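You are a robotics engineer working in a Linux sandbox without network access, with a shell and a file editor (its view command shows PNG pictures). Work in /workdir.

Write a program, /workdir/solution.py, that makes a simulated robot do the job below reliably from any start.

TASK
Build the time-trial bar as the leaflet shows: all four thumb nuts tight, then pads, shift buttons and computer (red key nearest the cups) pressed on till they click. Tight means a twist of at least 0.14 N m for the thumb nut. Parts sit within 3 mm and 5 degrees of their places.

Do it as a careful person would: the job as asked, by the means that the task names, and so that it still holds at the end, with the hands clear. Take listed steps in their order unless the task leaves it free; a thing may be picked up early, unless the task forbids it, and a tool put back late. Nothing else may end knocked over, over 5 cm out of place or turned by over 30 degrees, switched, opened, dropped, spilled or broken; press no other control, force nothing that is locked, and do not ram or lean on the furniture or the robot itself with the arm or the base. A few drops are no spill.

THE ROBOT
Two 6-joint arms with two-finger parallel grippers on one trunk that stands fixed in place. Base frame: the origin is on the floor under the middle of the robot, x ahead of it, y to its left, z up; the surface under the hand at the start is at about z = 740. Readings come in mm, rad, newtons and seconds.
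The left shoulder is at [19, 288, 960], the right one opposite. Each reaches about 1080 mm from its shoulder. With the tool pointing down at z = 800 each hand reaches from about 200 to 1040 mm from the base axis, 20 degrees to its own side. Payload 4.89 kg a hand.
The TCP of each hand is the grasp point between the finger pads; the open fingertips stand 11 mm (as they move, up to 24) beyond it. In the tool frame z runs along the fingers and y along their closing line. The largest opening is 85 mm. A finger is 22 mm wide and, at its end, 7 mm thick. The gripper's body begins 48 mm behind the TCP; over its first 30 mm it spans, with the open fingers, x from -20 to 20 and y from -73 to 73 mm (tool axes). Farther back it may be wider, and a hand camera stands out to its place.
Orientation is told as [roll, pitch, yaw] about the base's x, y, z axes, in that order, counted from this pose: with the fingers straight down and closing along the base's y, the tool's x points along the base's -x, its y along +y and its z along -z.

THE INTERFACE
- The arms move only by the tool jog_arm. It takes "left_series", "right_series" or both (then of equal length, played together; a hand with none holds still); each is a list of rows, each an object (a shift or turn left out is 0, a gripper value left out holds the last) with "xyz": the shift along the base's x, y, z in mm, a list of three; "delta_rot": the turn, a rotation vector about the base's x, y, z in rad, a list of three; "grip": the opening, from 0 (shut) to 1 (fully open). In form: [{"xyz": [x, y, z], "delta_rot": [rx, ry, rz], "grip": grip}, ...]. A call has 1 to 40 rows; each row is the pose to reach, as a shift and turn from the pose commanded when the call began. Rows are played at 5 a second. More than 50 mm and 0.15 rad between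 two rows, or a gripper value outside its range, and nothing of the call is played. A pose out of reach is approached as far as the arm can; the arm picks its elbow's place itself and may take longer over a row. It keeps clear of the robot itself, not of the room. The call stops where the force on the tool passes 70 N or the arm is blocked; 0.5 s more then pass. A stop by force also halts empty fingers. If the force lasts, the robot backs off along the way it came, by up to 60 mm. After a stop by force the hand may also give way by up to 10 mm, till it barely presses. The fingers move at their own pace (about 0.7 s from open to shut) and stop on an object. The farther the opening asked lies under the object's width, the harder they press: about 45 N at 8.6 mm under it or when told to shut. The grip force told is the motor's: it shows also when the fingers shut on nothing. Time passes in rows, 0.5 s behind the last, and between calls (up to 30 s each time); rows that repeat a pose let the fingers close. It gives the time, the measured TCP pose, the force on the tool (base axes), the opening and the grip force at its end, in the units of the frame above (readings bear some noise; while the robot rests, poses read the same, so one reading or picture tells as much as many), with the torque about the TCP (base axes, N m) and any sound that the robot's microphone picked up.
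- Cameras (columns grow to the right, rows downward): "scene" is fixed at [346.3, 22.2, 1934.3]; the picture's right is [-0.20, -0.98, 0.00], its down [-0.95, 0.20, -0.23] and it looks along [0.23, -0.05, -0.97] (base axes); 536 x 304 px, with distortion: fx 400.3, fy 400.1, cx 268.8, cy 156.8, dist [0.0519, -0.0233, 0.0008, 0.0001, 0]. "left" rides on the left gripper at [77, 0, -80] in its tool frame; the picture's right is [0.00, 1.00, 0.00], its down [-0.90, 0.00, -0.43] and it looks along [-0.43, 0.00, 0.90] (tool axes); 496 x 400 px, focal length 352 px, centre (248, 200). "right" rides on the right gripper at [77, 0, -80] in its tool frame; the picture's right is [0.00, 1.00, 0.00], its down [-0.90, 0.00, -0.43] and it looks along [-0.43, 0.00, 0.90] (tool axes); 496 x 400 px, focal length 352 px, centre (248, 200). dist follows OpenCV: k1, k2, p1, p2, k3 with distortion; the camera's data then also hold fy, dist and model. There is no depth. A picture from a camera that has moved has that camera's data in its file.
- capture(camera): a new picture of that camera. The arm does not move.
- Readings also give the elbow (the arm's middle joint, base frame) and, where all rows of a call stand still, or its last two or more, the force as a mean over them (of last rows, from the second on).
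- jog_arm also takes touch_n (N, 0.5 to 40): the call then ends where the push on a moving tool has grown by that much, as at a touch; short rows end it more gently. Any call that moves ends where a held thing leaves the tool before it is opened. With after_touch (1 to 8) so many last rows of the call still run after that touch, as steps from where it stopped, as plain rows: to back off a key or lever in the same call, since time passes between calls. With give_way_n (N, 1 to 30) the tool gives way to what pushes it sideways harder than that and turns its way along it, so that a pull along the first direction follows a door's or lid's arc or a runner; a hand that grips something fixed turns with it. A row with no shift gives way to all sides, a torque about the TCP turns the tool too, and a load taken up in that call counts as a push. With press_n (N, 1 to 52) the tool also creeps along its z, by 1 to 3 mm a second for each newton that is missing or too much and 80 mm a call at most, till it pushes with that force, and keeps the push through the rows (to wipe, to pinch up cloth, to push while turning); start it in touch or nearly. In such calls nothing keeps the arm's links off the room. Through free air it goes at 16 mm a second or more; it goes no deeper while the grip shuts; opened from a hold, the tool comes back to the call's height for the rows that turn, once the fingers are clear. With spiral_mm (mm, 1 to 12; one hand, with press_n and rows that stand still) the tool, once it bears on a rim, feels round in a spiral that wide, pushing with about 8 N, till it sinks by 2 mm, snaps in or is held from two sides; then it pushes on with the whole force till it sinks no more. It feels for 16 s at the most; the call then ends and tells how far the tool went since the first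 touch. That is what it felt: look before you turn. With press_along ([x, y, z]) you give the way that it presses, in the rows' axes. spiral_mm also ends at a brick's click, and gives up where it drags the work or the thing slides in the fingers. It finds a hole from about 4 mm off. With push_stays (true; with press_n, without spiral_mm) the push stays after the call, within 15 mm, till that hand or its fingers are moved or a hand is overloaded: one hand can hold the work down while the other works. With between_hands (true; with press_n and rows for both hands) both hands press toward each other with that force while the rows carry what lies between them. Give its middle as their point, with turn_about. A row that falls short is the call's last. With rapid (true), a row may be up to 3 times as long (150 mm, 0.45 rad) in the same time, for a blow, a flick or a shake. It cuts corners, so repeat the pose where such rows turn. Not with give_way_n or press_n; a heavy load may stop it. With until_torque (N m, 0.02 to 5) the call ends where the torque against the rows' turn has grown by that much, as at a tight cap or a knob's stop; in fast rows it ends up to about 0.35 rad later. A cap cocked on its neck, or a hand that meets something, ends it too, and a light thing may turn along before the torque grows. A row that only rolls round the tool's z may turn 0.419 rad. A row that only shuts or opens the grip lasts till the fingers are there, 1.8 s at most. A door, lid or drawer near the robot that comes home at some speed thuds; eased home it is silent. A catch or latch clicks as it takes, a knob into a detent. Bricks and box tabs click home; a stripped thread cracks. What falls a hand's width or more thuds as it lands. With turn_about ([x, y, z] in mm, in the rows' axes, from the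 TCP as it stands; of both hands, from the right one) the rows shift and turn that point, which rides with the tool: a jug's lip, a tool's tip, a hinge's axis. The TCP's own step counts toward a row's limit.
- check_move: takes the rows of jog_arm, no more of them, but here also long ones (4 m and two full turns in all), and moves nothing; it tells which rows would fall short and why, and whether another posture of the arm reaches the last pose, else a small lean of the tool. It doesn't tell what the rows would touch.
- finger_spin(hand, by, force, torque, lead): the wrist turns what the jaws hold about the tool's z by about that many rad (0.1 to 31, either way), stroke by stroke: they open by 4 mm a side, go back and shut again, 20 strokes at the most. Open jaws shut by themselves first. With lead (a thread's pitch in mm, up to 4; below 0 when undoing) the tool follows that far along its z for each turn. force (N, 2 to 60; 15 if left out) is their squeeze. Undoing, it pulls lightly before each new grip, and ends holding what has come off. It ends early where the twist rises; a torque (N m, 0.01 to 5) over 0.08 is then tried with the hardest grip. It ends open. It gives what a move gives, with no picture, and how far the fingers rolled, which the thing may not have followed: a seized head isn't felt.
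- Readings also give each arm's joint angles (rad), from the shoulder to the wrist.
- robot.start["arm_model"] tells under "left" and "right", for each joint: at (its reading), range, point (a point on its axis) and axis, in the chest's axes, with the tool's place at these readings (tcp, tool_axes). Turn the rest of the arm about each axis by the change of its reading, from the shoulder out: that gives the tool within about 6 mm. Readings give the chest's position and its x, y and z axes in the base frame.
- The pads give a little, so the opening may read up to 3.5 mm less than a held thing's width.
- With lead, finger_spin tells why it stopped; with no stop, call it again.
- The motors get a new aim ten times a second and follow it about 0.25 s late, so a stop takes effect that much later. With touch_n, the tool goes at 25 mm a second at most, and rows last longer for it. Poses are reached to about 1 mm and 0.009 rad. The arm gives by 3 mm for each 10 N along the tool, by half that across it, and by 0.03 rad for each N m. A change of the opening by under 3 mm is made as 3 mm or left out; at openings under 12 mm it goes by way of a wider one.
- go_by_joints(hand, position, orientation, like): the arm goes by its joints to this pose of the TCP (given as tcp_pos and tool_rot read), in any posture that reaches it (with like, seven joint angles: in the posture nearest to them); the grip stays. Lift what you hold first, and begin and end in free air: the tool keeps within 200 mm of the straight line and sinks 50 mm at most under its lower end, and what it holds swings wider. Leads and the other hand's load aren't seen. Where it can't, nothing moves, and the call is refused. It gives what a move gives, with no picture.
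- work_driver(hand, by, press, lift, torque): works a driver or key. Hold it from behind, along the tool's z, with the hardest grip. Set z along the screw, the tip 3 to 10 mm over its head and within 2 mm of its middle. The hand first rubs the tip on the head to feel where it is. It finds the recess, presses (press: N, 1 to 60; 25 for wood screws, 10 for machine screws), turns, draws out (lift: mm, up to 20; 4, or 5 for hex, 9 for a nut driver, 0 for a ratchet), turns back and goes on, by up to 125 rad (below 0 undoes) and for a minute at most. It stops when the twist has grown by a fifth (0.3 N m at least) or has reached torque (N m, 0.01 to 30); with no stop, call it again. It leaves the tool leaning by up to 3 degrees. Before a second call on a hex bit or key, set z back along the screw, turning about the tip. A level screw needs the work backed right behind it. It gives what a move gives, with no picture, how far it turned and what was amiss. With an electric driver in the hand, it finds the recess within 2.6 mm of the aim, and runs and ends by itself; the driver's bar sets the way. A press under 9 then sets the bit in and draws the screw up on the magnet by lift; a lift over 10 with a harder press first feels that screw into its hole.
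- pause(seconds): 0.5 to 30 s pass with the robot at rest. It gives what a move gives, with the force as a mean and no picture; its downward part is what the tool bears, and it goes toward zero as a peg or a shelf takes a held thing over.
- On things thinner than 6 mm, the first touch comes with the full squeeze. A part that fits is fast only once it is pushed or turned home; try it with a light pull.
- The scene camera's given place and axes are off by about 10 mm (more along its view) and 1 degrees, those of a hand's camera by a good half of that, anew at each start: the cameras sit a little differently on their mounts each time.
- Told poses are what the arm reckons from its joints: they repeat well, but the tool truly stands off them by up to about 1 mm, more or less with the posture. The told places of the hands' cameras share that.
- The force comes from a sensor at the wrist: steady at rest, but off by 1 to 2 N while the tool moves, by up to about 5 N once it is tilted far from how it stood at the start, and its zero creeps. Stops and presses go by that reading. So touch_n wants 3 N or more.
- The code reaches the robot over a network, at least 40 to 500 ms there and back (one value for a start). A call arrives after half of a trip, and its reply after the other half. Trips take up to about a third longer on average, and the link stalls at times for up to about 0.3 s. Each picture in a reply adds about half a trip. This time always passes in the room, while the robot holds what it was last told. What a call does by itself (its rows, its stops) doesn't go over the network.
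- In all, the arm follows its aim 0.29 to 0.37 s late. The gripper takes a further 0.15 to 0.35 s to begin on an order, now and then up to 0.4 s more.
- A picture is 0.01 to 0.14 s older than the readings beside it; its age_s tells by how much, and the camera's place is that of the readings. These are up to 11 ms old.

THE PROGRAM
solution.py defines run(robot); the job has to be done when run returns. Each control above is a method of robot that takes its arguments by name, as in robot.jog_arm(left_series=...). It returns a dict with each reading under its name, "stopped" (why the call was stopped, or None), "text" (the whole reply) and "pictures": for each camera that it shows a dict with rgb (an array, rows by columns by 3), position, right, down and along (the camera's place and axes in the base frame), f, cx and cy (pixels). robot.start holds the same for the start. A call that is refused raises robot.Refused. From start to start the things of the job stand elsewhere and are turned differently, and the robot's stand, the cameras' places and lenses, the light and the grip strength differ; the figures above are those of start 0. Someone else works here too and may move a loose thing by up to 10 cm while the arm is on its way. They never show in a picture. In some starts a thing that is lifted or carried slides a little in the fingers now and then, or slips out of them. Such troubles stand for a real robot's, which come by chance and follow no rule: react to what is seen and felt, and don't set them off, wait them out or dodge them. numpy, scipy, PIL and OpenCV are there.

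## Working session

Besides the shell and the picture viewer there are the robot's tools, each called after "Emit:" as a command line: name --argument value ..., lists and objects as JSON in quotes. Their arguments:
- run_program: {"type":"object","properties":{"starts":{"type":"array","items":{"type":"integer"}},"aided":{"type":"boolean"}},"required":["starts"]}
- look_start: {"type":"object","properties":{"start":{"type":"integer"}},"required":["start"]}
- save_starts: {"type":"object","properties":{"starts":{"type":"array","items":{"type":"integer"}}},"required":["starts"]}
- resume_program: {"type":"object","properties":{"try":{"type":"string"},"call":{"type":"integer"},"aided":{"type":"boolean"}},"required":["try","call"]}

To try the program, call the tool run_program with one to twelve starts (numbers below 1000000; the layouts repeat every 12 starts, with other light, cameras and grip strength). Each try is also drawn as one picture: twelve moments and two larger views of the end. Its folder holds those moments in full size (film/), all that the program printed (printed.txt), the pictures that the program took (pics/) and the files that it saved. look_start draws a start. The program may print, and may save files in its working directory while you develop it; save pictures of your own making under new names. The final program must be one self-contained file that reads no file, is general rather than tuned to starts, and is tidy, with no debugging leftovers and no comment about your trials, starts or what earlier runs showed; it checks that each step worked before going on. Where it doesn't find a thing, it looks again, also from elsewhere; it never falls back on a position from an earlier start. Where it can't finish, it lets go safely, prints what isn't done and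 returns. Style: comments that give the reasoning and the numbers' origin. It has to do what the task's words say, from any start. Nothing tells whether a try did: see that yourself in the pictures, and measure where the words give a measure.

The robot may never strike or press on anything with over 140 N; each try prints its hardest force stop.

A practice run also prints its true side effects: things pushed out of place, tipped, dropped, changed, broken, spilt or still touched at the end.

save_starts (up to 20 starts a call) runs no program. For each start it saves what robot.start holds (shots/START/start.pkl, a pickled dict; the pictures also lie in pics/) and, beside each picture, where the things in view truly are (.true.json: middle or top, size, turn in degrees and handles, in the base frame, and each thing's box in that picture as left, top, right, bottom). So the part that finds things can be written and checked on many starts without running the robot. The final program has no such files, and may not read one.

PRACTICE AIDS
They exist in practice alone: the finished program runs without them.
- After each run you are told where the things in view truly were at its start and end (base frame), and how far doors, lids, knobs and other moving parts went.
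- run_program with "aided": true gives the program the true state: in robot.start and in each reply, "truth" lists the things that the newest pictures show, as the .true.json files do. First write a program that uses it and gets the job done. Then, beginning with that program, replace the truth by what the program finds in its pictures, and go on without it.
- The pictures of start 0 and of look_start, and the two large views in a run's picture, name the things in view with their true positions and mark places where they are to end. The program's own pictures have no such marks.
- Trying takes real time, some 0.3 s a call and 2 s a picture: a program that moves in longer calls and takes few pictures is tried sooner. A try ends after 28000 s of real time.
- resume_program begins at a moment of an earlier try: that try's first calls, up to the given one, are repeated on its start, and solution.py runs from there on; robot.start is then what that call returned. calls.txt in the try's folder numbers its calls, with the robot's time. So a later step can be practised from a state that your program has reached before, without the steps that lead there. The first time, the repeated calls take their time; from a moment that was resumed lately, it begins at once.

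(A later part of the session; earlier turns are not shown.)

```bash
cd /workdir; cat src/c_vision.py src/d_arm.py
```

```text
# ---------------------------------------------------------------------------------------------
# Seeing: shapes are fitted to the edges in pictures
# ---------------------------------------------------------------------------------------------

@functools.lru_cache(None)
def fingers_shape(gap):
    return Shape(finger_solids(gap), spacing=10.0)


class View:
    """One picture of a hand camera. Its pose follows the arm's latest calibration."""

    def __init__(self, picture, arm):
        axes = Rotation.from_matrix(np.array([picture["right"], picture["down"], picture["along"]]).T)
        self.told = pose(picture["position"], axes.as_matrix())
        self.tool = self.told @ inv(CAMERA_MOUNT)
        self.arm = arm
        self.fingers = (fingers_shape(round(arm.gap)), self.tool)
        self.rgb = np.asarray(picture["rgb"])
        # Blur acts on light, not on stored values: only in linear light does an edge keep its place.
        self.light = cv2.GaussianBlur((self.rgb.astype(np.float32) / 255) ** 2.2, (0, 0), 0.6)
        self.focal = picture["f"]
        self.centre = np.array([picture["cx"], picture["cy"]]) - 0.5
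        self.size = np.array(self.rgb.shape[1::-1])

    @property
    def camera(self):
        return self.told @ self.arm.camera_error

    def project(self, points):
        """Pixels of points in the base frame; far off the picture for points behind the camera."""
        q = apply(inv(self.camera), points)
        return self.focal * q[..., :2] / np.maximum(q[..., 2:], 1e-2) + self.centre

    def shows(self, points, others=(), grow=1.0):
        """Which points lie in the picture, hidden neither by the fingers nor by the other things."""
        pixels = self.project(points)
        seen = np.all((pixels > 3) & (pixels < self.size - 4), axis=1)
        for shape, where in (self.fingers, *others):
            if seen.any():
                back = inv(where)
                seen[seen] = ~shape.hides(apply(back, points[seen]), apply(back, self.camera[:3, 3]), grow)
        return seen

    def sample(self, image, pixels):
        pixels = np.clip(pixels, -5, 5000).astype(np.float32)
        return cv2.remap(image, pixels[..., 0], pixels[..., 1], cv2.INTER_CUBIC, borderMode=cv2.BORDER_REPLICATE)


class EdgeMatch:
    """A shape's visible edge points in one view, each with the picture's edge next to it."""

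    def __init__(self, view, shape, where, others, reach):
        self.view = view
        index, outline = shape.edges_seen(apply(inv(where), view.camera[:3, 3]))
        seen = view.shows(apply(where, shape.points[index]), others)
        index, self.outline = index[seen], outline[seen]
        self.points, self.is_mark = shape.points[index], shape.is_mark[index]
        self.count = len(index)
        if not self.count:
            return
        pixels = view.project(apply(where, self.points))
        step = view.project(apply(where, self.points + 0.1 * shape.tangents[index])) - pixels
        self.normals = unit(step[:, ::-1] * [-1, 1])
        self.length = 10 * norm(step) * shape.lengths[index]                # in pixels
        offsets = np.arange(-reach - 1.5, reach + 1.51, 0.5)
        profile = view.sample(view.light, pixels[:, None] + offsets[:, None] * self.normals[:, None])
        rise = profile[:, 2:] - profile[:, :-2]
        slope, offsets = norm(rise), offsets[2:-2]
        # Contrast in grey levels per pixel, so that dark edges count as they do for the eye.
        contrast = (116 * slope / (np.maximum(profile[:, 1:-1].mean(2), 0) + 0.003) ** 0.55)[:, 1:-1]
        peaks = (slope[:, 1:-1] >= slope[:, 2:]) & (slope[:, 1:-1] > slope[:, :-2])
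        merit = peaks * np.minimum(contrast, 40) * np.exp(-0.7 * (offsets / reach) ** 2)
        rows, k = np.arange(self.count), merit.argmax(1)
        a, b, c = (slope[rows, k + i] for i in range(3))
        self.offset = offsets[k] + np.clip(0.25 * (a - c) / np.minimum(a - 2 * b + c, -1e-9), -0.25, 0.25)
        self.found = pixels + self.offset[:, None] * self.normals
        self.strength = np.clip((contrast[rows, k] - 4) / 12, 0, 1) * peaks[rows, k]
        self.polarity = np.sign(rise[rows, k + 1].sum(1))

    def linearised(self, where):
        """Misses along the normals, and their change with a small move of the shape and of the camera."""
        to_camera = inv(self.view.camera) @ where
        q = apply(to_camera, self.points)
        miss = np.einsum("ij,ij->i", self.view.project(apply(where, self.points)) - self.found, self.normals)
        by_q = np.c_[self.normals, -np.einsum("ij,ij->i", self.normals, q[:, :2]) / q[:, 2]]
        by_q *= self.view.focal / q[:, 2:]
        by_point = by_q @ to_camera[:3, :3]
        return miss, np.c_[by_point, np.cross(self.points, by_point)], -np.c_[by_q, np.cross(q, by_q)]


# How far a pose may differ from its guess along and about its own axes (mm, rad).
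ON_TABLE = (30, 30, 0.7, 0.003, 0.003, 0.5)
ANYHOW = (10, 10, 10, 0.2, 0.2, 0.2)
VIEW_NOISE = 0.5        # px: the told pose of each single view is off by about that
EDGE_NOISE = 1.0        # px for 3 px of edge; above their scatter, since neighbours err together


def fit(shape, guess, views, others=(), freedom=ON_TABLE, reaches=(6, 3, 2, 1.5), calibrate=False):
    """The pose near the guess at which the shape's edges lie best on those of the pictures.

    With calibrate, the error of the camera's mount is solved for too. Returns the pose and the
    edge matches of the last round.
    """
    where, matches = guess, []
    for reach in reaches:
        matches = [m for m in (EdgeMatch(v, shape, where, others, reach) for v in views) if m.count]
        if not matches:
            break
        # Unknowns: pose (6), camera mount (6), a shift of all edges to their dark side, a shift per view.
        blocks = []
        for i, m in enumerate(matches):
            miss, by_pose, by_camera = m.linearised(where)
            by_view = np.zeros((m.count, 2 * len(matches)))
            by_view[:, 2 * i:2 * i + 2] = m.normals
            weight = m.strength * np.minimum(m.length / 3, 1.5) / EDGE_NOISE ** 2
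            blocks.append(np.c_[miss, weight, by_pose, by_camera, m.polarity, by_view])
        table = np.vstack(blocks)
        miss, weight, jacobian = table[:, 0], table[:, 1], table[:, 2:]
        spread = np.r_[freedom, np.array([10, 10, 10, 0.02, 0.02, 0.02]) * (1 if calibrate else 1e-6), 0.3,
                       np.full(2 * len(matches), VIEW_NOISE / 4 if len(matches) > 1 else 1e-4)]
        so_far = inv(guess) @ where
        drift = np.zeros(len(spread))
        drift[:6] = np.r_[so_far[:3, 3], turn_between(np.eye(4), so_far)]
        x = np.zeros(len(spread))
        for _ in range(6):
            w = weight / (1 + ((miss + jacobian @ x) / (reach / 3)) ** 2)
            x = -np.linalg.solve(jacobian.T @ (jacobian * w[:, None]) + np.diag(spread ** -2.0),
                                 jacobian.T @ (w * miss) + drift / spread ** 2)
        where = where @ pose(x[:3], x[3:6])
        if calibrate:
            views[0].arm.camera_error = views[0].arm.camera_error @ pose(x[6:9], x[9:12])
    return where, matches


def support(matches, within=1.0):
    """The share of the visible outline and marks that has an edge of the picture on it."""
    hit = total = 0.0
    for m in matches:
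        length = m.length * (m.outline | m.is_mark)
        hit += (length * m.strength * (abs(m.offset) < within)).sum()
        total += length.sum()
    return hit / max(total, 20.0)


# ---------------------------------------------------------------------------------------------
# One arm: its reach, its moves, its camera
# ---------------------------------------------------------------------------------------------

ROW_MM, ROW_RAD = 46.0, 0.135       # a little under what one row may take


class Trouble(Exception):
    """A step did not work out; the caller may look again and retry."""


class Arm:
    def __init__(self, robot, name):
        self.robot, self.name = robot, name
        self.side = 1 if name == "left" else -1
        self.reading = robot.start
        self.sounds = []
        self.camera_error = np.eye(4)       # true camera pose in the frame of the told one
        self.tcp_bias = np.zeros(3)         # the TCP as the camera's pose implies it, less the told TCP
        self.latest = None                  # the picture taken since the last move, if any
        model = robot.start["arm_model"][name]
        self.turning = [i for i, axis in enumerate(model["axis"]) if norm(axis) > 0.5]
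        chest = pose(robot.start["chest position"], np.array(robot.start["chest axes"]).T)
        self.zero = np.array(model["at"])[self.turning]
        self.limits = np.array(model["range"])[self.turning]
        self.pivots = apply(chest, np.array(model["point"])[self.turning])
        self.axes = unit(np.array(model["axis"])[self.turning]) @ chest[:3, :3].T
        self.home = chest @ pose(model["tcp"], Rotation.from_matrix(np.array(model["tool_axes"]).T).as_matrix())

    def read(self, key):
        return np.array(self.reading[f"{self.name}_{key}"], float)

    @property
    def tool(self):
        """The measured pose of the TCP, in the frame that this arm's pictures are told in."""
        if self.latest is not None:
            return self.latest.tool
        axes = Rotation.from_euler("xyz", self.read("tool_rot")).as_matrix() @ DOWN
        return pose(self.read("tcp_pos") + self.tcp_bias, axes)

    @property
    def gap(self):
        return float(np.clip(self.read("finger_gap"), 0, FULL_GAP))

    @property
    def joints(self):
        return self.read("joint angles")[self.turning]

    def forward(self, joints):
        """The tool's pose, and a point on and the direction of each joint's axis."""
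        turns = Rotation.from_rotvec(self.axes * (joints - self.zero)[:, None]).as_matrix()
        turn, shift, pivots, axes = np.eye(3), np.zeros(3), [], []
        for own, pivot, axis in zip(turns, self.pivots, self.axes):
            pivots.append(turn @ pivot + shift)
            axes.append(turn @ axis)
            turn = turn @ own
            shift = pivots[-1] - turn @ pivot
        return pose(shift, turn) @ self.home, np.array(pivots), np.array(axes)

    def solve(self, target, near=None):
        """Joint angles for a tool pose, or None if it is out of easy reach.

        With near, the wrist roll stays continuous with those angles; else any roll in range will do.
        """
        joints = (self.zero if near is None else near).copy()
        for _ in range(25):
            tool, pivots, axes = self.forward(joints)
            # The first five joints place the TCP and aim the fingers; the last one only rolls.
            miss = np.r_[target[:3, 3] - tool[:3, 3], 300 * (target[:3, 2] - tool[:3, 2])]
            if norm(miss) < 0.3:
                break
            jacobian = np.c_[np.cross(axes, tool[:3, 3] - pivots), 300 * np.cross(axes, tool[:3, 2])][:5].T
            step = np.linalg.solve(jacobian.T @ jacobian + 30 * np.eye(5), jacobian.T @ miss)
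            joints[:5] += step * min(1, 0.5 / abs(step).max())
            joints[2] = max(joints[2], 0.2)
        else:
            return None
        joints[5] += turn_between(tool, target) @ axes[5]
        if near is None:
            joints[5] = wrap(joints[5])
        # The model is good to 6 mm only, so the elbow keeps well short of straight.
        inside = np.all(joints > self.limits[:, 0] + 0.12) and np.all(joints < self.limits[:, 1] - 0.12)
        return joints if inside and joints[2] > 0.35 else None

    def call(self, control, **arguments):
        self.reading = getattr(self.robot, control)(**arguments)
        self.latest = None
        return self.reading

    def play(self, poses, gap=None, **options):
        """Plays poses as rows, relative to the measured pose. Returns why it stopped, or None."""
        start = self.tool
        for first in range(0, len(poses), 40):
            rows = [{"xyz": (p[:3, 3] - start[:3, 3]).tolist(), "delta_rot": turn_between(start, p).tolist()}
                    for p in poses[first:first + 40]]
            if gap is not None:
                rows[0]["grip"] = float(np.clip(gap / FULL_GAP, 0, 1))
            if self.call("jog_arm", **{f"{self.name}_series": rows}, **options)["stopped"]:
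                break
            start = poses[first + len(rows) - 1]
        return self.reading["stopped"]

    def rows_through(self, waypoints, step=ROW_MM):
        rows, last = [], self.tool
        for target in waypoints:
            distance, angle = gap_between(last, target)
            n = max(1, int(np.ceil(max(distance / step, angle / ROW_RAD))))
            rows += [blend(last, target, (k + 1) / n) for k in range(n)]
            last = target
        return rows

    def look(self):
        self.latest = View(self.robot.capture(camera=self.name)["pictures"][self.name], self)
        self.tcp_bias = self.latest.tool[:3, 3] - self.read("tcp_pos")
        return self.latest
```

```bash
cd /workdir; cat dev.py exp.py solution.py mont.py
```

```text
import pickle,time,glob,os
for _f in sorted(glob.glob('/workdir/src/*.py')): exec(compile(open(_f).read(),_f,'exec'))
np.set_printoptions(precision=2,suppress=True,linewidth=160)
rad=np.radians;deg=np.degrees
def fmt(T): return f"{T[:3,3].round(2)} {deg(Rotation.from_matrix(T[:3,:3]).as_euler('xyz')).round(2)}"
def overlay(v,items,sc=2,crop=False,g=.7,flip=True):
    im=cv2.resize((255*(v.rgb[:,:,::-1]/255.)**g).astype(np.uint8),None,fx=sc,fy=sc,interpolation=cv2.INTER_CUBIC);al=[]
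    for sh,T in items:
        idx,_=sh.edges_seen(apply(inv(T),v.camera[:3,3]));uv=(v.project(apply(T,sh.points[idx]))+.5)*sc-.5;al.append(uv)
        for a in uv:
            if abs(a).max()<1e4: cv2.circle(im,(int(a[0]*8),int(a[1]*8)),6,(0,255,0),-1,cv2.LINE_AA,3)
    if crop:
        uv=np.vstack(al);lo=np.maximum(uv.min(0)-30,0).astype(int);hi=(uv.max(0)+30).astype(int);im=im[lo[1]:hi[1],lo[0]:hi[0]]
    return np.ascontiguousarray(im[::-1,::-1]) if flip else im
def stack(rows,f='/workdir/v/a.png'):
    R=[]
    for r in rows:
        H=max(i.shape[0] for i in r);R.append(np.hstack([cv2.copyMakeBorder(i,0,H-i.shape[0],0,4,0) for i in r]))
    W=max(i.shape[1] for i in R);cv2.imwrite(f,np.vstack([cv2.copyMakeBorder(i,0,4,0,W-i.shape[1],0) for i in R]))
def sheet(ims,cols,f='/workdir/v/a.png'): stack([ims[i:i+cols] for i in range(0,len(ims),cols)],f)
def truth_pose(t):
    kind={'tall red riser':'red riser','short silver riser':'silver riser','blue bridge':'bridge','bar extension':'extension','white arm cup':'cup','thumb nut':'nut','grey arm pad':'pad','orange shift button':'button','bike computer':'computer'}.get(t['name'])
    if kind is None: return None,None
    T=flat(*t['centre'][:2],740,rad(t['yaw']+90))@pose(({'bridge':-33,'extension':-62}.get(kind,0),0,0))
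    return kind,T
def toolat(x,y,z,yaw=0,pitch=0): return pose((x,y,z),Rotation.from_euler('xyz',(0,-pitch,yaw)).as_matrix()@DOWN)
class FakeArm:
    def __init__(s): s.gap=85;s.camera_error=np.eye(4)
from dev import *
import json
class Rec:
    def __init__(s,r): s.r=r;s.start=r.start;s.n=0;s.Refused=r.Refused
    def __getattr__(s,k):
        def f(**kw):
            s.n+=1;return getattr(s.r,k)(**kw)
        return f
def extra(a):
    std=('tcp_pos','tool_rot','force','ft_torque','finger_gap','grip_force','joint angles','elbow')
    return {k[:40]:str(v)[:150 if 'stopped in' not in k else 30] for k,v in a.reading.items() if v is not None and k not in('text','pictures','truth','chest position','chest axes') and not any(k.endswith(s) for s in std) and 'joints allow' not in k and k!='stopped'}
def st(a,msg): print(f"[{a.robot.n}] {msg}: z {a.tool[:3,3]} F {a.read('force')} M {a.read('ft_torque')} gap {a.gap} gf {a.read('grip_force')}",extra(a))
def go(a,*w,gap=None,step=ROW_MM,**kw):
    r=a.play(a.rows_through(w,step),gap,**kw)
    if r and not kw: print('STOP',r)
    return r
def exact(a,T,gap=None):
    go(a,shifted(T,(0,0,3.5))@pose(turn=(0,0,.03)),T,gap=gap)
def transit(a,T,gap=None,z=1000):
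    A=a.tool;A=shifted(A,(0,0,max(0,z-A[2,3])));B=shifted(T,(0,0,max(0,z-T[2,3])))
    q0=a.solve(A,a.joints);q1=a.solve(B)
    assert q0 is not None and q1 is not None,(q0,q1)
    d=q1[5]-q0[5];w=[A]
    turn=turn_between(A,B)[2]
    if abs(d)>2: 
        m=a.forward((q0+q1)/2)[0];w.append(pose((A[:3,3]+B[:3,3])/2,m[:3,:3]))
    go(a,*w,B,shifted(T,(0,0,3.5))@pose(turn=(0,0,.03)),T,gap=gap)
def grip(a,gap): a.play([a.tool],gap)
class X: pass
def setup(robot,state=None):
    r=Rec(robot);x=X();x.r=r;x.views=[]
    if state:
        s=pickle.load(open(state,'rb'));r.start=dict(robot.start);r.start['arm_model']=s['model']
    x.L=Arm(r,'left');x.R=Arm(r,'right');x.placed=[];x.stand={}
    if state:
        x.placed=s['placed'];x.stand=s['stand']
        for a in (x.L,x.R): a.camera_error=s['err'][a.name]
    return x
def save(x,name):
    pickle.dump(dict(model=x.r.start['arm_model'],placed=x.placed,stand=x.stand,err={a.name:a.camera_error for a in (x.L,x.R)}),open(name+'.pkl','wb'));print('SAVED',name,x.r.n)
def park(a): transit(a,toolat(480,a.side*430,1050))
def calib(x,a,S):
    vs=[]
    for p,yaw in (((-60,0,320),0),((60,0,220),0),((60,0,220),90),((60,0,220),-90)):
        transit(a,toolat(*apply(S,p),rad(yaw)),z=0);vs.append(a.look())
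    S,m=fit(STAND,S,vs,freedom=(30,30,1,.002,.002,.3),reaches=(20,14,10,6,4,3,2,1.5,1.5),calibrate=True)
    print('calib',a.name,fmt(S),fmt(a.camera_error),support(m));x.stand[a.name]=S
def grasp(kind,x0=0,y0=0,tipz=1.5,width=28,yaw=0,roll=0):
    return pose((x0,y0,tipz),Rotation.from_euler('xz',(roll,yaw)).as_matrix()@DOWN)@pose((0,0,-tip_reach(width)))
def others(x,S): return [(SHAPES[k],S@T) for k,T in x.placed]
def pick(x,a,kind,T,G,opening,squeeze=0):
    transit(a,shifted(T@G,(0,0,70)),gap=FULL_GAP)
    v=a.look();T,m=fit(SHAPES[kind],T,[v],[(STAND,x.stand[a.name])],reaches=(12,8,4,2,1.5));print(kind,'at',fmt(T),support(m))
    go(a,shifted(T@G,(0,0,30))@pose(turn=(0,0,.03)),shifted(T@G,(0,0,25)),gap=opening);go(a,T@G,step=10,touch_n=6);st(a,'down')
    grip(a,squeeze);st(a,'gripped')
    H=inv(a.tool)@T
    go(a,shifted(a.tool,(0,0,40)),step=20);st(a,'lifted')
    return H
def align(x,a,kind,H,seat,z,off=(0,0,0),free=ANYHOW):
    S=x.stand[a.name];above=lambda S,dz:shifted(S@pose((seat[0,3],seat[1,3],z+dz),seat[:3,:3]),(0,0,0))
    transit(a,above(S,10)@inv(H))
    for k in range(2):
        v=a.look();x.views.append(v)
        P,m=fit(SHAPES[kind],v.tool@H,[v],freedom=free,reaches=(10,6,3,2,1.5));H2=inv(v.tool)@P
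        S2,m2=fit(STAND,S,[v],[(SHAPES[kind],P)]+others(x,S),freedom=(2,2,.5,.002,.002,.005),reaches=(4,2,1.5))
        print('  held moved',fmt(inv(H)@H2),round(support(m),2),'stand moved',fmt(inv(S)@S2@pose(seat[:3,3]*[1,1,0]+[0,0,z])),round(support(m2),2),'rel',fmt(inv(above(S2,0))@P))
        cv2.imwrite(f'al_{x.r.n}.png',overlay(v,[(SHAPES[kind],P),(STAND,S2)]))
        H=H2;T=shifted(above(S2,3),off)@inv(H)
        if k==0: exact(a,T)
    return H,S2
def insert(x,a,kind,H,seat,opening,off=(0,0,0)):
    H,S=align(x,a,kind,H,seat,STUD_TOP,off)
    T=shifted(a.tool,(0,0,(S@seat)[2,3]-(a.tool@H)[2,3]-2))
    go(a,T,step=4,touch_n=6);st(a,'inserted');print('  rel seat',fmt(inv(S@seat)@a.tool@H))
    grip(a,opening);st(a,'open');go(a,shifted(a.tool,(0,0,90)));x.placed.append((kind,seat))
    v=a.look();P,m=fit(SHAPES[kind],S@seat,[v],[(STAND,S)],freedom=(3,3,3,.05,.05,.05));print('  placed',fmt(inv(S@seat)@P),support(m))
    cv2.imwrite(f'pl_{x.r.n}.png',overlay(v,[(SHAPES[kind],P)]))
TR=[truth_pose(t) for t in json.load(open('/workdir/shots/1/pics/000_scene.true.json'))['things']]
def upright(T): return T if abs(yaw_of(T))<=np.pi/2+.01 else T@flat(0,0,0,np.pi)
import sys; sys.path.insert(0,'/workdir')
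from exp import *
def run(robot):
    x=setup(robot);L,R=x.L,x.R
    T0=R.tool
    def rows(ps):
        o=R.call('jog_arm',right_series=[dict(xyz=list(map(float,p[:3])),delta_rot=list(map(float,p[3:]))) for p in ps])
    def show(m): T=R.tool;print(m,(T[:3,3]-T0[:3,3]).round(1),(turn_between(T0,T)*1000).round(0),R.reading['time'])
    z=np.zeros(6)
    for name,d in (('z3',[0,0,3.5,0,0,0]),('z10',[0,0,10,0,0,0]),('x10',[10,0,0,0,0,0]),('-x10',[-10,0,0,0,0,0]),('y10',[0,10,0,0,0,0]),('z3r',[0,0,3.5,0,0,.03]),('r',[0,0,0,0,0,.1]),('z40',[0,0,40,0,0,0])):
        for k in range(4): rows([d,z]);show(name)
    for k in range(4): rows([z]);show('still')
    for k in range(4): rows([[0,0,10,0,0,0],z,z,z]);show('z10 hold')
    c=np.zeros(6)
    for k in range(14): rows([[.3,0,0,0,0,0]]);c[0]+=.3;show(f'x {c[0]:.1f}')
    for k in range(10): rows([[0,0,0,0,0,.003]]);c[5]+=.003;show(f'rz {c[5]:.3f}')
    for k in range(8): rows([[0,.2,-3,0,0,0]]);c[1]+=.2;show(f'y {c[1]:.1f} with z')
import sys,cv2,numpy as np
# usage: mont.py out cols scale [r] files...
out,cols,sc=sys.argv[1],int(sys.argv[2]),float(sys.argv[3]); fs=sys.argv[4:]
rot=fs[0]=='r'
if rot: fs=fs[1:]
ims=[]
for f in fs:
    im=cv2.imread(f)
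    if rot: im=im[::-1,::-1]
    im=cv2.resize(im,None,fx=sc,fy=sc,interpolation=cv2.INTER_CUBIC if sc>1 else cv2.INTER_AREA)
    cv2.putText(im,f.split('/')[-1][:-4],(4,14),0,.5,(0,255,255),1)
    ims.append(im)
H=max(i.shape[0] for i in ims);W=max(i.shape[1] for i in ims)
ims=[cv2.copyMakeBorder(i,0,H-i.shape[0],0,W-i.shape[1],0) for i in ims]
while len(ims)%cols: ims.append(np.zeros_like(ims[0]))
cv2.imwrite(out,np.vstack([np.hstack(ims[i:i+cols]) for i in range(0,len(ims),cols)]))
```

```bash
cd /workdir; cat runs/008_start1/printed.txt; ls runs/007_start1 runs/007_start1/*/ | head -120; cat runs/007_start1/printed.txt | cut -c1-260
```

```text
z3 [0.1 0.2 0. ] [0. 0. 0.] 1.1
z3 [ 0.1  0.2 -0.2] [0. 0. 0.] 2.3
z3 [0.1 0.2 0.1] [0. 0. 0.] 3.4
z3 [ 0.2  0.2 -0.3] [0. 0. 0.] 4.6
z10 [0.3 0.2 0.1] [0. 0. 0.] 5.7
z10 [0.3 0.3 0.3] [0. 0. 0.] 6.8
z10 [ 0.4  0.3 -0.4] [0. 0. 0.] 8.0
z10 [-0.5  0.2  0. ] [0. 0. 0.] 9.1
x10 [ 0.5  0.4 -0.5] [ 0. -2. -0.] 10.3
x10 [0.3 0.5 0.2] [ 0. -2. -0.] 11.4
x10 [0.4 0.4 0. ] [ 0. -2. -0.] 12.6
x10 [ 0.4  0.2 -0.5] [ 0. -2. -0.] 13.7
-x10 [-0.1  0.1  0.1] [ 0.  0. -2.] 14.9
-x10 [ 0.  -0.1  0.3] [0. 0. 0.] 16.0
-x10 [0.  0.  0.1] [0. 0. 0.] 17.1
-x10 [0.  0.1 0.3] [0. 0. 0.] 18.3
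y10 [-0.2  0.2  0.2] [2. 0. 0.] 19.6
y10 [-0.5  0.4  0.3] [2. 0. 0.] 20.8
y10 [-0.4  0.5  0.5] [2. 0. 0.] 21.9
y10 [-0.3  0.1  0.2] [2. 0. 0.] 23.1
z3r [-0.2 -0.2  0. ] [-0. -0.  3.] 24.2
z3r [-0.2 -0.1 -0.3] [ 0. -2.  2.] 25.4
z3r [-0.1 -0.1  0.4] [ 0. -2. -0.] 26.5
z3r [-0.1 -0.1  0.4] [ 0. -2.  1.] 27.7
r [-0.1 -0.1  0.4] [ 0. -2.  1.] 28.9
r [-0.1 -0.1  0.4] [ 2. -2.  1.] 30.1
r [-0.1 -0.1  0.4] [ 2. -2.  0.] 31.2
r [-0.1 -0.1  0.4] [ 2. -2.  1.] 32.4
z40 [ 0.1 -0.1  0.1] [ 2. -2.  1.] 33.5
z40 [ 0.2 -0.3  0.8] [ 2. -2.  1.] 34.7
z40 [-0.1  0.3  0.2] [ 2. -2.  1.] 35.8
z40 [-0.1  0.4  0.6] [ 2. -2.  1.] 37.0
still [0.  0.1 0.3] [ 2. -2.  1.] 37.9
still [0.  0.1 0.3] [ 2. -2.  1.] 38.9
still [0.  0.1 0.3] [ 2. -2.  1.] 39.9
still [0.  0.1 0.3] [ 2. -2.  1.] 40.8
z10 hold [0.1 0.2 0.1] [ 2. -2.  1.] 42.4
z10 hold [0.3 0.2 0.6] [ 2. -2.  1.] 43.9
z10 hold [ 0.3 -0.1  0.4] [ 2. -2.  1.] 45.5
z10 hold [0.3 0.  0.2] [ 2. -2.  1.] 47.1
x 0.3 [0.3 0.  0.3] [ 2. -2.  1.] 48.1
x 0.6 [0.3 0.  0.3] [ 2. -2.  1.] 49.0
x 0.9 [1.5 0.  0.1] [ 2. -2.  1.] 50.0
x 1.2 [1.4 0.  0.2] [ 2. -2.  1.] 51.0
x 1.5 [1.4 0.  0.2] [ 2. -2.  1.] 51.9
x 1.8 [2.4 0.1 0.3] [ 2. -2.  1.] 52.9
x 2.1 [2.3 0.1 0.4] [ 2. -2.  1.] 53.8
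x 2.4 [2.3 0.1 0.4] [ 2. -2.  1.] 54.8
x 2.7 [3.4 0.3 0.4] [ 2. -2.  1.] 55.7
x 3.0 [3.4 0.4 0.4] [ 2. -2.  1.] 56.7
x 3.3 [3.4 0.4 0.4] [ 2. -2.  1.] 57.6
x 3.6 [3.4 0.4 0.4] [ 2. -2.  1.] 58.5
x 3.9 [4.3 0.3 0. ] [ 2. -2.  1.] 59.5
x 4.2 [4.3 0.3 0.1] [ 2. -2.  1.] 60.6
rz 0.003 [4.3 0.2 0.1] [ 2. -2.  1.] 61.6
rz 0.006 [4.3 0.2 0.1] [ 2. -2.  1.] 62.5
rz 0.009 [4.3 0.3 0.1] [ 2. -2. 11.] 63.5
rz 0.012 [4.3 0.3 0.1] [ 2. -2. 11.] 64.4
rz 0.015 [4.3 0.3 0.1] [ 2. -2. 11.] 65.3
rz 0.018 [4.3 0.2 0.1] [ 2. -2. 19.] 66.3
rz 0.021 [4.3 0.2 0.1] [ 2. -2. 19.] 67.2
rz 0.024 [4.3 0.2 0.1] [ 2. -2. 19.] 68.2
rz 0.027 [4.3 0.2 0.1] [ 2. -2. 28.] 69.1
rz 0.030 [4.3 0.2 0.1] [ 2. -2. 28.] 70.1
y 0.2 with z [ 4.5  0.2 -2.8] [ 2. -2. 28.] 71.1
y 0.4 with z [ 4.5  0.4 -5.9] [ 2. -2. 28.] 72.0
y 0.6 with z [ 4.4  0.3 -9.1] [ 2. -2. 28.] 73.0
y 0.8 with z [  4.4   1.2 -11.9] [ 2. -2. 28.] 74.0
y 1.0 with z [  4.5   0.9 -14.6] [ 2. -2. 28.] 74.9
y 1.2 with z [  4.3   1.  -17.9] [ 2. -2. 28.] 75.9
y 1.4 with z [  4.3   1.  -21.1] [ 2. -2. 28.] 76.8
y 1.6 with z [  4.1   2.1 -23.5] [ 2. -2. 28.] 77.8
runs/007_start1:
al_101.png
al_114.png
al_116.png
al_129.png
al_131.png
al_39.png
al_41.png
al_54.png
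al_56.png
al_69.png
al_71.png
al_84.png
al_86.png
al_99.png
calls.txt
film
film.png
pics
pl_105.png
pl_120.png
pl_135.png
pl_45.png
pl_60.png
pl_75.png
pl_90.png
printed.txt
s0.pkl
s1.pkl
s2.pkl
solution.py

runs/007_start1/film/:
00_0s.png
01_18s.png
02_35s.png
03_47s.png
04_67s.png
05_85s.png
06_102s.png
07_124s.png
08_150s.png
09_168s.png
10_197s.png
11_232s.png

runs/007_start1/pics/:
000_left.json
000_left.png
000_right.json
000_right.png
000_scene.json
000_scene.png
004_right.json
004_right.png
006_right.json
006_right.png
009_right.json
009_right.png
012_right.json
012_right.png
014_right.json
014_right.png
017_right.json
017_right.png
019_right.json
019_right.png
021_right.json
021_right.png
023_right.json
023_right.png
026_right.json
026_right.png
030_left.json
030_left.png
032_left.json
032_left.png
035_left.json
035_left.png
038_left.json
038_left.png
042_right.json
042_right.png
050_right.json
050_right.png
052_right.json
052_right.png
057_right.json
057_right.png
061_left.json
061_left.png
069_left.json
069_left.png
072_left.json
072_left.png
077_left.json
077_left.png
081_left.json
081_left.png
088_left.json
088_left.png
091_left.json
091_left.png
095_left.json
095_left.png
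100_right.json
100_right.png
107_right.json
107_right.png
109_right.json
109_right.png
113_right.json
113_right.png
117_right.json
117_right.png
124_right.json
124_right.png
126_right.json
126_right.png
131_right.json
calib right [651.38 -35.76 739.94] [-0.09 -0.15  0.08] [-1.87 -1.22  8.88] [-0.14 -0.31  0.36] 0.8188244831279916
exact [ 0.32 -0.76  0.25] [ 0.11  0.16 -0.36]
exact [-0.12  0.57  0.09] [-0.06  0.25  0.03]
exact [-0.04 -0.43 -0.19] [-0.25 -0.18 -0.04]
exact [ 0.26  0.52 -0.05] [-0.05 -0.2   0.1 ]
exact [ 0.01  0.08 -0.24] [ 0.24  0.16 -0.14]
exact [ 0.39 -0.7   0.2 ] [-0.19 -0.07  0.04]
calib left [650.07 -37.18 740.06] [-0.08 -0.09  0.01] [ 1.18  0.09 -5.05] [0.53 0.3  0.33] 0.8748208052418633
SAVED s0 31
red riser at [ 512.71 -399.4   740.39] [ 0.01  0.03 90.49] 0.9683196735909267
[35] down: z [ 512.86 -399.72  768.59] F [ 0.7 -0.3  0. ] M [0.06 0.11 0.  ] gap 45.2 gf 0.1 {'time': 59.0}
[36] gripped: z [ 512.86 -399.72  768.59] F [ 0.8 -0.5  0.2] M [0.06 0.12 0.01] gap 28.0 gf 57.1 {'time': 61.1}
[37] lifted: z [ 512.66 -399.62  808.29] F [ 1.   0.8 -1.2] M [-0.12  0.14 -0.02] gap 28.0 gf 56.4 {'time': 62.3}
  held moved [-0.02 -0.13 -0.19] [-0.02  0.2   0.01] 0.89 stand moved [  0.6  -54.62 143.99] [-0.03  0.17  0.1 ] 0.87 rel [-0.25 -0.97  9.9 ] [-0.01 -0.08  0.25]
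  held moved [-0.01 -0.    0.01] [-0.06 -0.    0.04] 0.92 stand moved [  0.44 -54.82 144.33] [-0.07  0.17  0.08] 0.87 rel [0.33 0.2  2.99] [-0.03 -0.11 -0.09]
[42] inserted: z [650.73 -89.79 848.43] F [ 1. -1.  0.] M [ 0.15  0.13 -0.01] gap 28.0 gf 56.8 {'stopped': "stopped in row 18 (right hand): the force on the tool changed by as much as was asked; the commanded pose now lies on the row's line, as far along as th
  rel seat [-0.4   0.7  -0.31] [-0.03  0.03 -0.15]
[43] open: z [650.73 -89.79 848.43] F [ 0.8 -0.7 -0.2] M [0.1 0.1 0. ] gap 41.6 gf 0.1 {'time': 74.8}
  placed [-0.73  0.48  0.93] [-0.03  0.91 -0.09] 0.9685772813971445
red riser at [868.2  201.45 740.34] [ -0.01   0.   -66.97] 0.9719260709636767
[50] down: z [868.41 201.65 768.89] F [-0.1 -0.4 -0.1] M [ 0.08 -0.03  0.03] gap 45.2 gf 0.1 {'time': 86.7}
[51] gripped: z [868.41 201.65 768.89] F [ 0.2 -0.6  0. ] M [ 0.09 -0.01  0.02] gap 28.0 gf 56.8 {'time': 88.9}
[52] lifted: z [868.01 200.95 808.49] F [ 0.5 -0.7 -0.5] M [0.08 0.04 0.  ] gap 28.0 gf 56.3 {'time': 90.0}
  held moved [-0.    0.19  0.57] [-0.21  0.3   0.08] 0.91 stand moved [  0.43  54.82 144.49] [-0.01  0.12 -0.04] 0.93 rel [-0.65  0.36  9.97] [-0.06  0.25 -0.15]
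  held moved [ 0.04  0.07 -0.02] [ 0.17 -0.03  0.03] 0.94 stand moved [  0.55  55.14 144.41] [-0.01  0.16 -0.01] 0.91 rel [0.03 0.45 2.06] [ 0.15 -0.23  0.12]
[57] inserted: z [650.08  18.57 850.67] F [ 0.5 -0.4  0.8] M [0.02 0.09 0.  ] gap 28.0 gf 57.4 {'stopped': "stopped in row 18 (left hand): the force on the tool changed by as much as was asked; the commanded pose now lies on the row's line, as far along as the
  rel seat [0.07 0.55 2.26] [ 0.16 -0.14  0.07]
[58] open: z [650.08  18.57 850.67] F [ 0.2 -0.4 -0.1] M [ 0.07  0.02 -0.01] gap 41.6 gf 0.1 {'time': 102.0}
  placed [-0.5   0.28  0.4 ] [0.25 0.61 0.13] 0.9771487288714839
silver riser at [639.75 407.82 740.17] [ -0.01   0.01 -72.91] 0.9031672425752755
[65] down: z [639.57 407.36 765.5 ] F [ 0.2 -0.4  0. ] M [ 0.07 -0.01  0.05] gap 44.8 gf 0.0 {'time': 115.2}
[66] gripped: z [639.57 407.36 765.7 ] F [ 0.1 -0.5  0.2] M [ 0.1  -0.01  0.04] gap 28.0 gf 56.4 {'time': 117.4}
[67] lifted: z [638.97 408.16 805.7 ] F [-0.1 -0.4 -0.7] M [ 0.06 -0.05 -0.01] gap 28.0 gf 56.8 {'time': 118.6}
  held moved [-0.61 -0.25  0.06] [-0.08  0.21 -0.  ] 0.88 stand moved [  0.48  54.82 144.35] [ 0.    0.15 -0.05] 0.95 rel [-0.79 -1.38  9.57] [-0.19 -0.17  0.  ]
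  held moved [ 0.03  0.06 -0.06] [0.33 0.03 0.03] 0.89 stand moved [  0.75  55.   144.48] [-0.    0.23 -0.  ] 0.94 rel [-0.3   0.65  3.44] [ 0.15 -0.18  0.21]
[72] inserted: z [651.15  18.33 866.04] F [ 0.4 -0.5 -0.1] M [0.06 0.04 0.03] gap 28.0 gf 56.5 {'stopped': "stopped in row 13 (left hand): the force on the tool changed by as much as was asked; the commanded pose now lies on the row's line, as far along as the
  rel seat [-0.19  0.44  0.04] [ 0.2  -0.17  0.16]
[73] open: z [651.15  18.33 866.04] F [ 0.1 -0.2 -0.1] M [0.03 0.01 0.02] gap 41.6 gf 0.1 {'time': 129.7}
  placed [-0.51  0.16  0.35] [-0.31  0.74  0.19] 0.9543303825641639
silver riser at [ 846.69 -598.45  740.25] [  0.     0.03 -88.64] 0.9168791958467398
[80] down: z [ 846.8  -598.92  766.42] F [ 1.1 -0.2 -0.3] M [0.02 0.17 0.02] gap 45.2 gf 0.1 {'time': 142.6}
[81] gripped: z [ 846.8  -598.92  766.62] F [ 0.1 -1.5  0.5] M [ 0.22  0.01 -0.02] gap 28.0 gf 57.4 {'time': 144.1}
[82] lifted: z [ 846.6  -598.72  805.52] F [ 1.3  0.3 -1.3] M [-0.06  0.17 -0.02] gap 28.0 gf 56.5 {'time': 145.3}
  held moved [-0.24  0.21 -2.05] [ 0.1  -0.16  0.18] 0.89 stand moved [  0.53 -54.7  144.21] [0.   0.2  0.02] 0.93 rel [-0.64 -0.19  8.  ] [ 0.14 -0.07  0.17]
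  held moved [ 0.04 -0.   -0.05] [-0.05 -0.06  0.01] 0.92 stand moved [  0.19 -54.69 144.4 ] [0.   0.22 0.04] 0.94 rel [ 0.6  -0.12  3.13] [ 0.1  -0.12  0.06]
[87] inserted: z [652.13 -90.53 912.63] F [ 0.4 -0.2 -0.7] M [ 0.03  0.07 -0.02] gap 28.0 gf 56.9 {'stopped': "stopped in row 3 (right hand): the force on the tool changed by as much as was asked; the commanded pose now lies on the row's line, as far along as 
  rel seat [ 0.06 -0.19 43.73] [ 0.15 -0.03  0.  ]
[88] open: z [652.03 -90.53 912.63] F [ 0.8 -0.1 -0.1] M [ 0.02  0.11 -0.02] gap 41.6 gf 0.0 {'time': 154.3}
  placed [-0.21 -0.18 -0.55] [ 0.1  -0.25 -0.03] 0.8985218819907519
bridge at [766.01 -35.2  740.  ] [0.01 0.21 0.09] 0.9004733728812694
[95] down: z [796.55 -35.7  765.56] F [0.7 0.4 0.5] M [-0.07  0.09 -0.01] gap 40.5 gf 0.0 {'time': 167.7}
[96] gripped: z [796.55 -35.7  765.76] F [0.8 0.3 0.5] M [-0.07  0.06 -0.03] gap 23.9 gf 56.7 {'time': 169.2}
[97] lifted: z [795.65 -35.7  805.26] F [ 0.2  0.1 -1.6] M [ 0.    0.01 -0.03] gap 23.9 gf 57.0 {'time': 170.4}
  held moved [ 0.05 -0.47  0.47] [-0.09 -0.1  -0.08] 0.96 stand moved [  0.12   0.03 144.07] [ 0.02  0.16 -0.03] 0.8 rel [ 0.71 -0.92 10.35] [-0.47 -0.31  0.1 ]
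  held moved [ 0.   -0.02 -0.01] [ 0.02 -0.    0.01] 0.96 stand moved [ -0.02   0.17 144.  ] [ 0.    0.2  -0.01] 0.85 rel [-0.56 -0.52  2.71] [ 0.19 -0.23  0.09]
[102] inserted: z [681.4  -35.28 875.1 ] F [1.2 0.6 3.9] M [-0.17  0.53 -0.04] gap 23.9 gf 56.0 {'time': 177.8}
  rel seat [ 0.03  0.13 -0.22] [ 0.14 -0.12  0.06]
[103] open: z [681.3  -35.28 873.1 ] F [ 1.   0.6 -0.3] M [-0.08  0.14  0.  ] gap 37.9 gf 0.1 {'time': 179.2}
  placed [ 0.19 -0.23  0.  ] [0.09 0.5  0.11] 0.8951052670061601
SAVED s1 106
extension at [ 482.8  -270.2   740.69] [-0.01  0.06 -2.67] 0.9305810638090374
[110] down: z [ 519.89 -271.89  765.91] F [0.4 0.4 0.3] M [-0.08  0.05  0.01] gap 45.2 gf 0.0 {'time': 191.0}
[111] gripped: z [ 519.89 -271.89  766.01] F [ 1.1 -0.3  0.3] M [ 0.02 -0.02 -0.01] gap 28.0 gf 56.5 {'time': 192.6}
[112] lifted: z [ 519.79 -271.79  806.01] F [ 0.4 -0.4 -1.9] M [ 0.07  0.07 -0.03] gap 28.0 gf 56.5 {'time': 193.7}
  held moved [0.01 0.05 0.8 ] [ 0.39  0.07 -0.05] 0.78 stand moved [ -0.08 -54.85 144.03] [-0.02  0.13  0.06] 0.92 rel [ 0.59 -0.13 10.6 ] [ 0.42 -0.25 -0.01]
  held moved [-0.03 -0.05  0.05] [-0.28 -0.11  0.  ] 0.77 stand moved [  0.   -54.84 143.99] [-0.02  0.13  0.07] 0.92 rel [-0.45 -0.35  2.5 ] [-0.3   0.2  -0.25]
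[117] inserted: z [688.06 -90.27 883.28] F [ 0.  -0.2  1.3] M [ 0.04  0.02 -0.01] gap 28.0 gf 57.3 {'stopped': "stopped in row 8 (right hand): the force on the tool changed by as much as was asked; the commanded pose now lies on the row's line, as far along as
  rel seat [-0.26 -0.02  0.9 ] [-0.18  0.2  -0.29]
[118] open: z [688.06 -90.27 883.28] F [ 0.4 -0.2  0.3] M [ 0.02  0.04 -0.01] gap 42.0 gf 0.1 {'time': 202.9}
  placed [-0.52 -0.41  3.83] [ 0.6   1.88 -0.17] 0.9167085015908926
extension at [586.69 231.54 740.56] [-0.01  0.07 10.8 ] 0.9540041158260274
[125] down: z [624.35 238.65 766.28] F [ 0.3 -0.2  0.2] M [0.04 0.   0.03] gap 45.2 gf 0.1 {'time': 214.9}
[126] gripped: z [624.25 238.65 766.28] F [ 0.8 -0.1  0. ] M [ 0.04 -0.02  0.04] gap 28.0 gf 57.0 {'time': 217.1}
[127] lifted: z [623.95 238.65 806.18] F [-0.3 -0.5 -1.3] M [ 0.08 -0.03  0.01] gap 28.0 gf 56.7 {'time': 218.2}
  held moved [-0.16 -0.05  0.59] [0.07 0.13 0.12] 0.8 stand moved [  0.25  55.29 144.34] [ 0.02  0.12 -0.09] 0.95 rel [-0.09  0.41  9.65] [-0.06  0.03 -0.18]
  held moved [-0.06 -0.12  0.04] [-0.73  0.1   0.02] 0.81 stand moved [  0.39  55.04 144.33] [ 0.04  0.15 -0.08] 0.97 rel [ 0.01 -0.04  3.31] [-0.82  0.09  0.32]
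[132] inserted: z [688.62  18.1  884.31] F [ 0.2 -0.2  0.1] M [0.07 0.04 0.04] gap 28.0 gf 56.8 {'stopped': "stopped in row 8 (left hand): the force on the tool changed by as much as was asked; the commanded pose now lies on the row's line, as far along as the
  rel seat [ 0.   -0.17  0.87] [-0.75  0.18  0.3 ]
[133] open: z [688.62  18.1  884.41] F [ 0.1 -0.3 -0.2] M [ 0.05 -0.01  0.04] gap 42.0 gf 0.1 {'time': 227.4}
  placed [-0.18 -0.26  2.48] [-0.35  2.01  0.32] 0.9043147100340297
SAVED s2 136
```

View /workdir/start0/pics/000_scene.png

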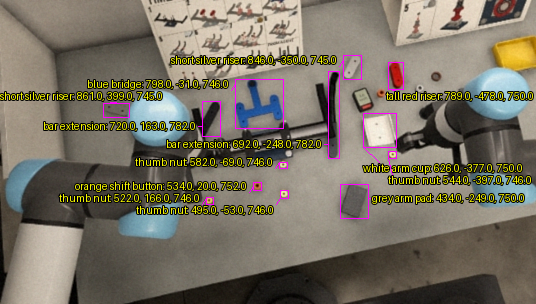

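View /workdir/runs/007_start1/film.png

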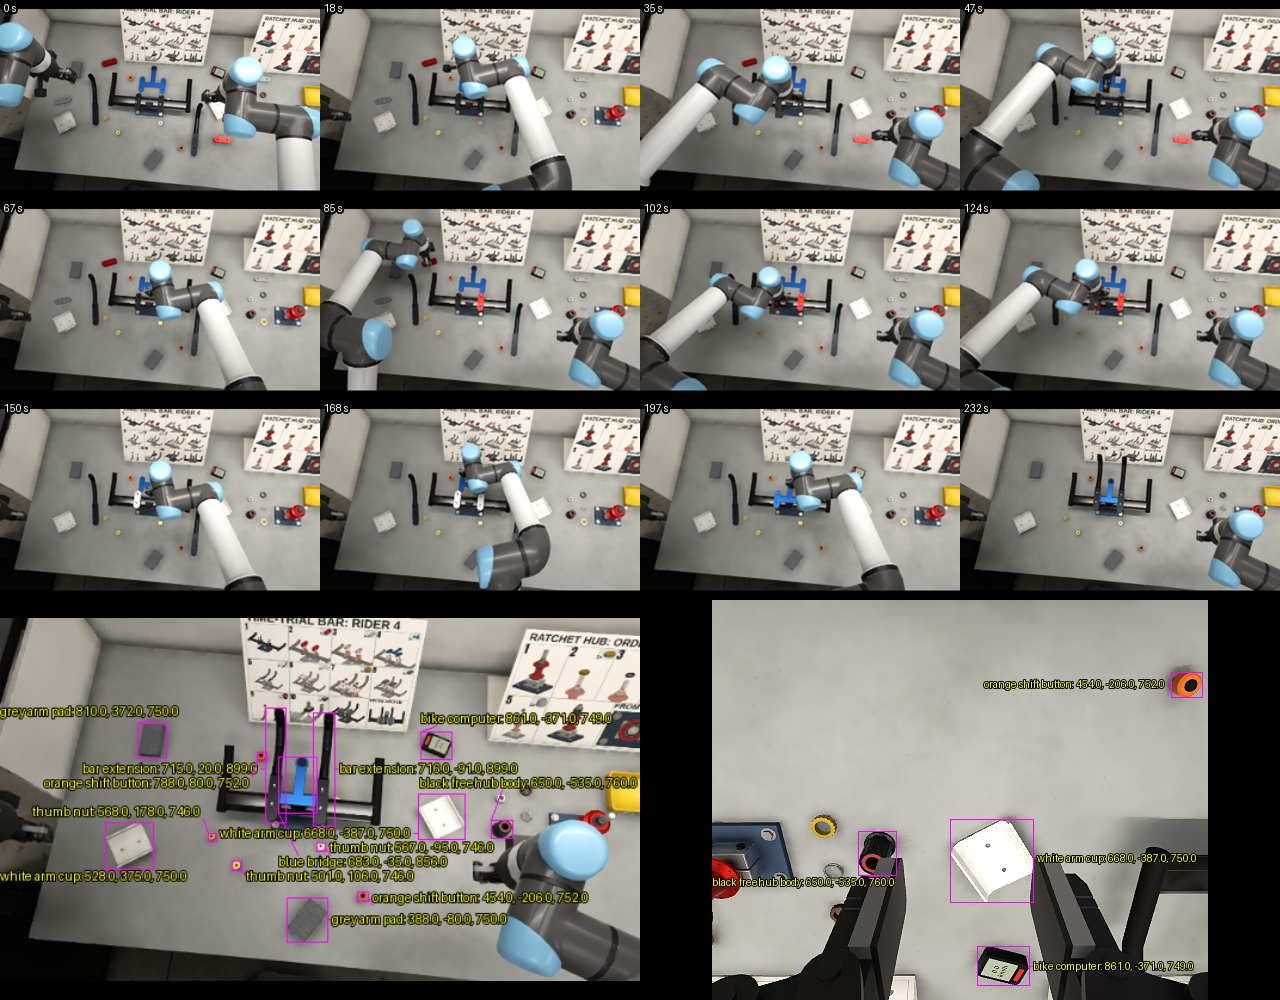

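```bash
cd /workdir; cat runs/007_start1/solution.py; python3 -c "
import json
for t in json.load(open('shots/1/pics/000_scene.true.json'))['things']: print(t)
"; tail -30 runs/007_start1/calls.txt | cut -c1-200
```

```text
import sys; sys.path.insert(0,'/workdir')
from exp import *
def run(robot):
    x=setup(robot);L,R=x.L,x.R
    park(L);calib(x,R,flat(651,-35,740))
    rng=np.random.default_rng(0)
    for k in range(6):
        T=toolat(600,-250,1000)@pose(rng.normal(0,.7,3),rng.normal(0,.005,3));exact(R,T);print('exact',fmt(inv(T)@R.look().tool))
    park(R);calib(x,L,flat(651,-35,740));park(L);save(x,'s0')
    for a,i,z in ((R,1,80),(L,0,80),(L,2,100),(R,3,100)):
        kind,T=TR[i];T=upright(T)
        try:
            H=pick(x,a,kind,T,grasp(kind,tipz=1.5 if z==100 else 4),45)
        except AssertionError: print('reach');T=T@flat(0,0,0,np.pi);H=pick(x,a,kind,T,grasp(kind),45)
        insert(x,a,kind,H,flat(0,55*a.side,z),42);park(a)
    kind,T=TR[4];H=pick(x,R,kind,T,grasp(kind,30,width=24),40);insert(x,R,kind,H,flat(0,0,110),38);park(R);save(x,'s1')
    for a,i in ((R,6),(L,5)):
        kind,T=TR[i];H=pick(x,a,kind,T,grasp(kind,38),45);insert(x,a,kind,H,flat(0,55*a.side,118),42);park(a)
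    save(x,'s2')
{'name': 'tall red riser', 'centre': [868.0, 203.0, 750.0], 'size': [28.0, 84.0, 20.0], 'yaw': 23.0, 'tilt': 0, 'foot_top_z': [740.0, 760.0], 'box': [170, 82, 197, 98]}
{'name': 'tall red riser', 'centre': [512.0, -399.0, 750.0], 'size': [28.0, 84.0, 20.0], 'yaw': 0.0, 'tilt': 0, 'foot_top_z': [740.0, 760.0], 'box': [356, 213, 388, 226]}
{'name': 'short silver riser', 'centre': [640.0, 410.0, 745.0], 'size': [28.0, 84.0, 10.0], 'yaw': 17.0, 'tilt': 0, 'foot_top_z': [740.0, 750.0], 'box': [90, 147, 120, 160]}
{'name': 'short silver riser', 'centre': [846.0, -598.0, 745.0], 'size': [28.0, 84.0, 10.0], 'yaw': 1.0, 'tilt': 0, 'foot_top_z': [740.0, 750.0], 'box': [434, 112, 454, 123]}
{'name': 'blue bridge', 'centre': [798.0, -35.0, 746.0], 'size': [138.0, 150.0, 12.0], 'yaw': -90.0, 'tilt': 0, 'foot_top_z': [740.0, 752.0], 'box': [232, 95, 278, 142]}
{'name': 'bar extension', 'centre': [649.0, 245.0, 782.0], 'size': [28.0, 247.0, 92.0], 'yaw': -79.0, 'tilt': 0, 'foot_top_z': [736.0, 828.0], 'box': [147, 108, 166, 195]}
{'name': 'bar extension', 'centre': [545.0, -273.0, 782.0], 'size': [28.0, 247.0, 92.0], 'yaw': -93.0, 'tilt': 0, 'foot_top_z': [736.0, 828.0], 'box': [319, 158, 340, 247]}
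{'name': 'white arm cup', 'centre': [528.0, 375.0, 750.0], 'size': [84.0, 90.0, 20.0], 'yaw': 33.0, 'tilt': 0, 'foot_top_z': [740.0, 759.0], 'box': [88, 171, 128, 210]}
{'name': 'white arm cup', 'centre': [668.0, -387.0, 750.0], 'size': [84.0, 90.0, 20.0], 'yaw': 120.0, 'tilt': 0, 'foot_top_z': [740.0, 759.0], 'box': [350, 155, 377, 185]}
{'name': 'thumb nut', 'centre': [501.0, 106.0, 746.0], 'size': [20.0, 20.0, 12.0], 'yaw': 19.0, 'tilt': 0, 'foot_top_z': [740.0, 752.0], 'box': [194, 203, 202, 211]}
{'name': 'grey arm pad', 'centre': [810.0, 372.0, 750.0], 'size': [54.0, 88.0, 21.0], 'yaw': -89.0, 'tilt': 0, 'foot_top_z': [740.0, 761.0], 'box': [118, 88, 139, 117]}
{'name': 'orange shift button', 'centre': [788.0, 80.0, 752.0], 'size': [23.0, 23.0, 24.0], 'yaw': 34.0, 'tilt': 0, 'foot_top_z': [740.0, 764.0], 'box': [215, 112, 223, 120]}
{'name': 'thumb nut', 'centre': [568.0, 178.0, 746.0], 'size': [20.0, 20.0, 12.0], 'yaw': -154.0, 'tilt': 0, 'foot_top_z': [740.0, 752.0], 'box': [174, 180, 181, 187]}
{'name': 'thumb nut', 'centre': [567.0, -95.0, 746.0], 'size': [20.0, 20.0, 12.0], 'yaw': 108.0, 'tilt': 0, 'foot_top_z': [740.0, 752.0], 'box': [265, 188, 272, 195]}
{'name': 'grey arm pad', 'centre': [388.0, -80.0, 750.0], 'size': [54.0, 88.0, 21.0], 'yaw': -123.0, 'tilt': 0, 'foot_top_z': [740.0, 761.0], 'box': [240, 234, 274, 271]}
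{'name': 'orange shift button', 'centre': [454.0, -206.0, 752.0], 'size': [23.0, 23.0, 24.0], 'yaw': -155.0, 'tilt': 0, 'foot_top_z': [740.0, 764.0], 'box': [299, 229, 308, 237]}
107 187.3 s jog_arm
108 187.4 s capture
109 189.3 s jog_arm
110 191.0 s jog_arm
111 192.6 s jog_arm
112 193.7 s jog_arm
113 197.3 s jog_arm
114 197.4 s capture
115 198.7 s jog_arm
116 198.8 s capture
117 201.5 s jog_arm
118 202.9 s jog_arm
119 204.0 s jog_arm
120 204.1 s capture
121 207.4 s jog_arm
122 211.2 s jog_arm
123 211.3 s capture
124 213.1 s jog_arm
125 214.9 s jog_arm
126 217.1 s jog_arm
127 218.2 s jog_arm
128 221.6 s jog_arm
129 221.7 s capture
130 223.0 s jog_arm
131 223.1 s capture
132 225.8 s jog_arm
133 227.4 s jog_arm
134 228.5 s jog_arm
135 228.6 s capture
136 232.3 s jog_arm
```

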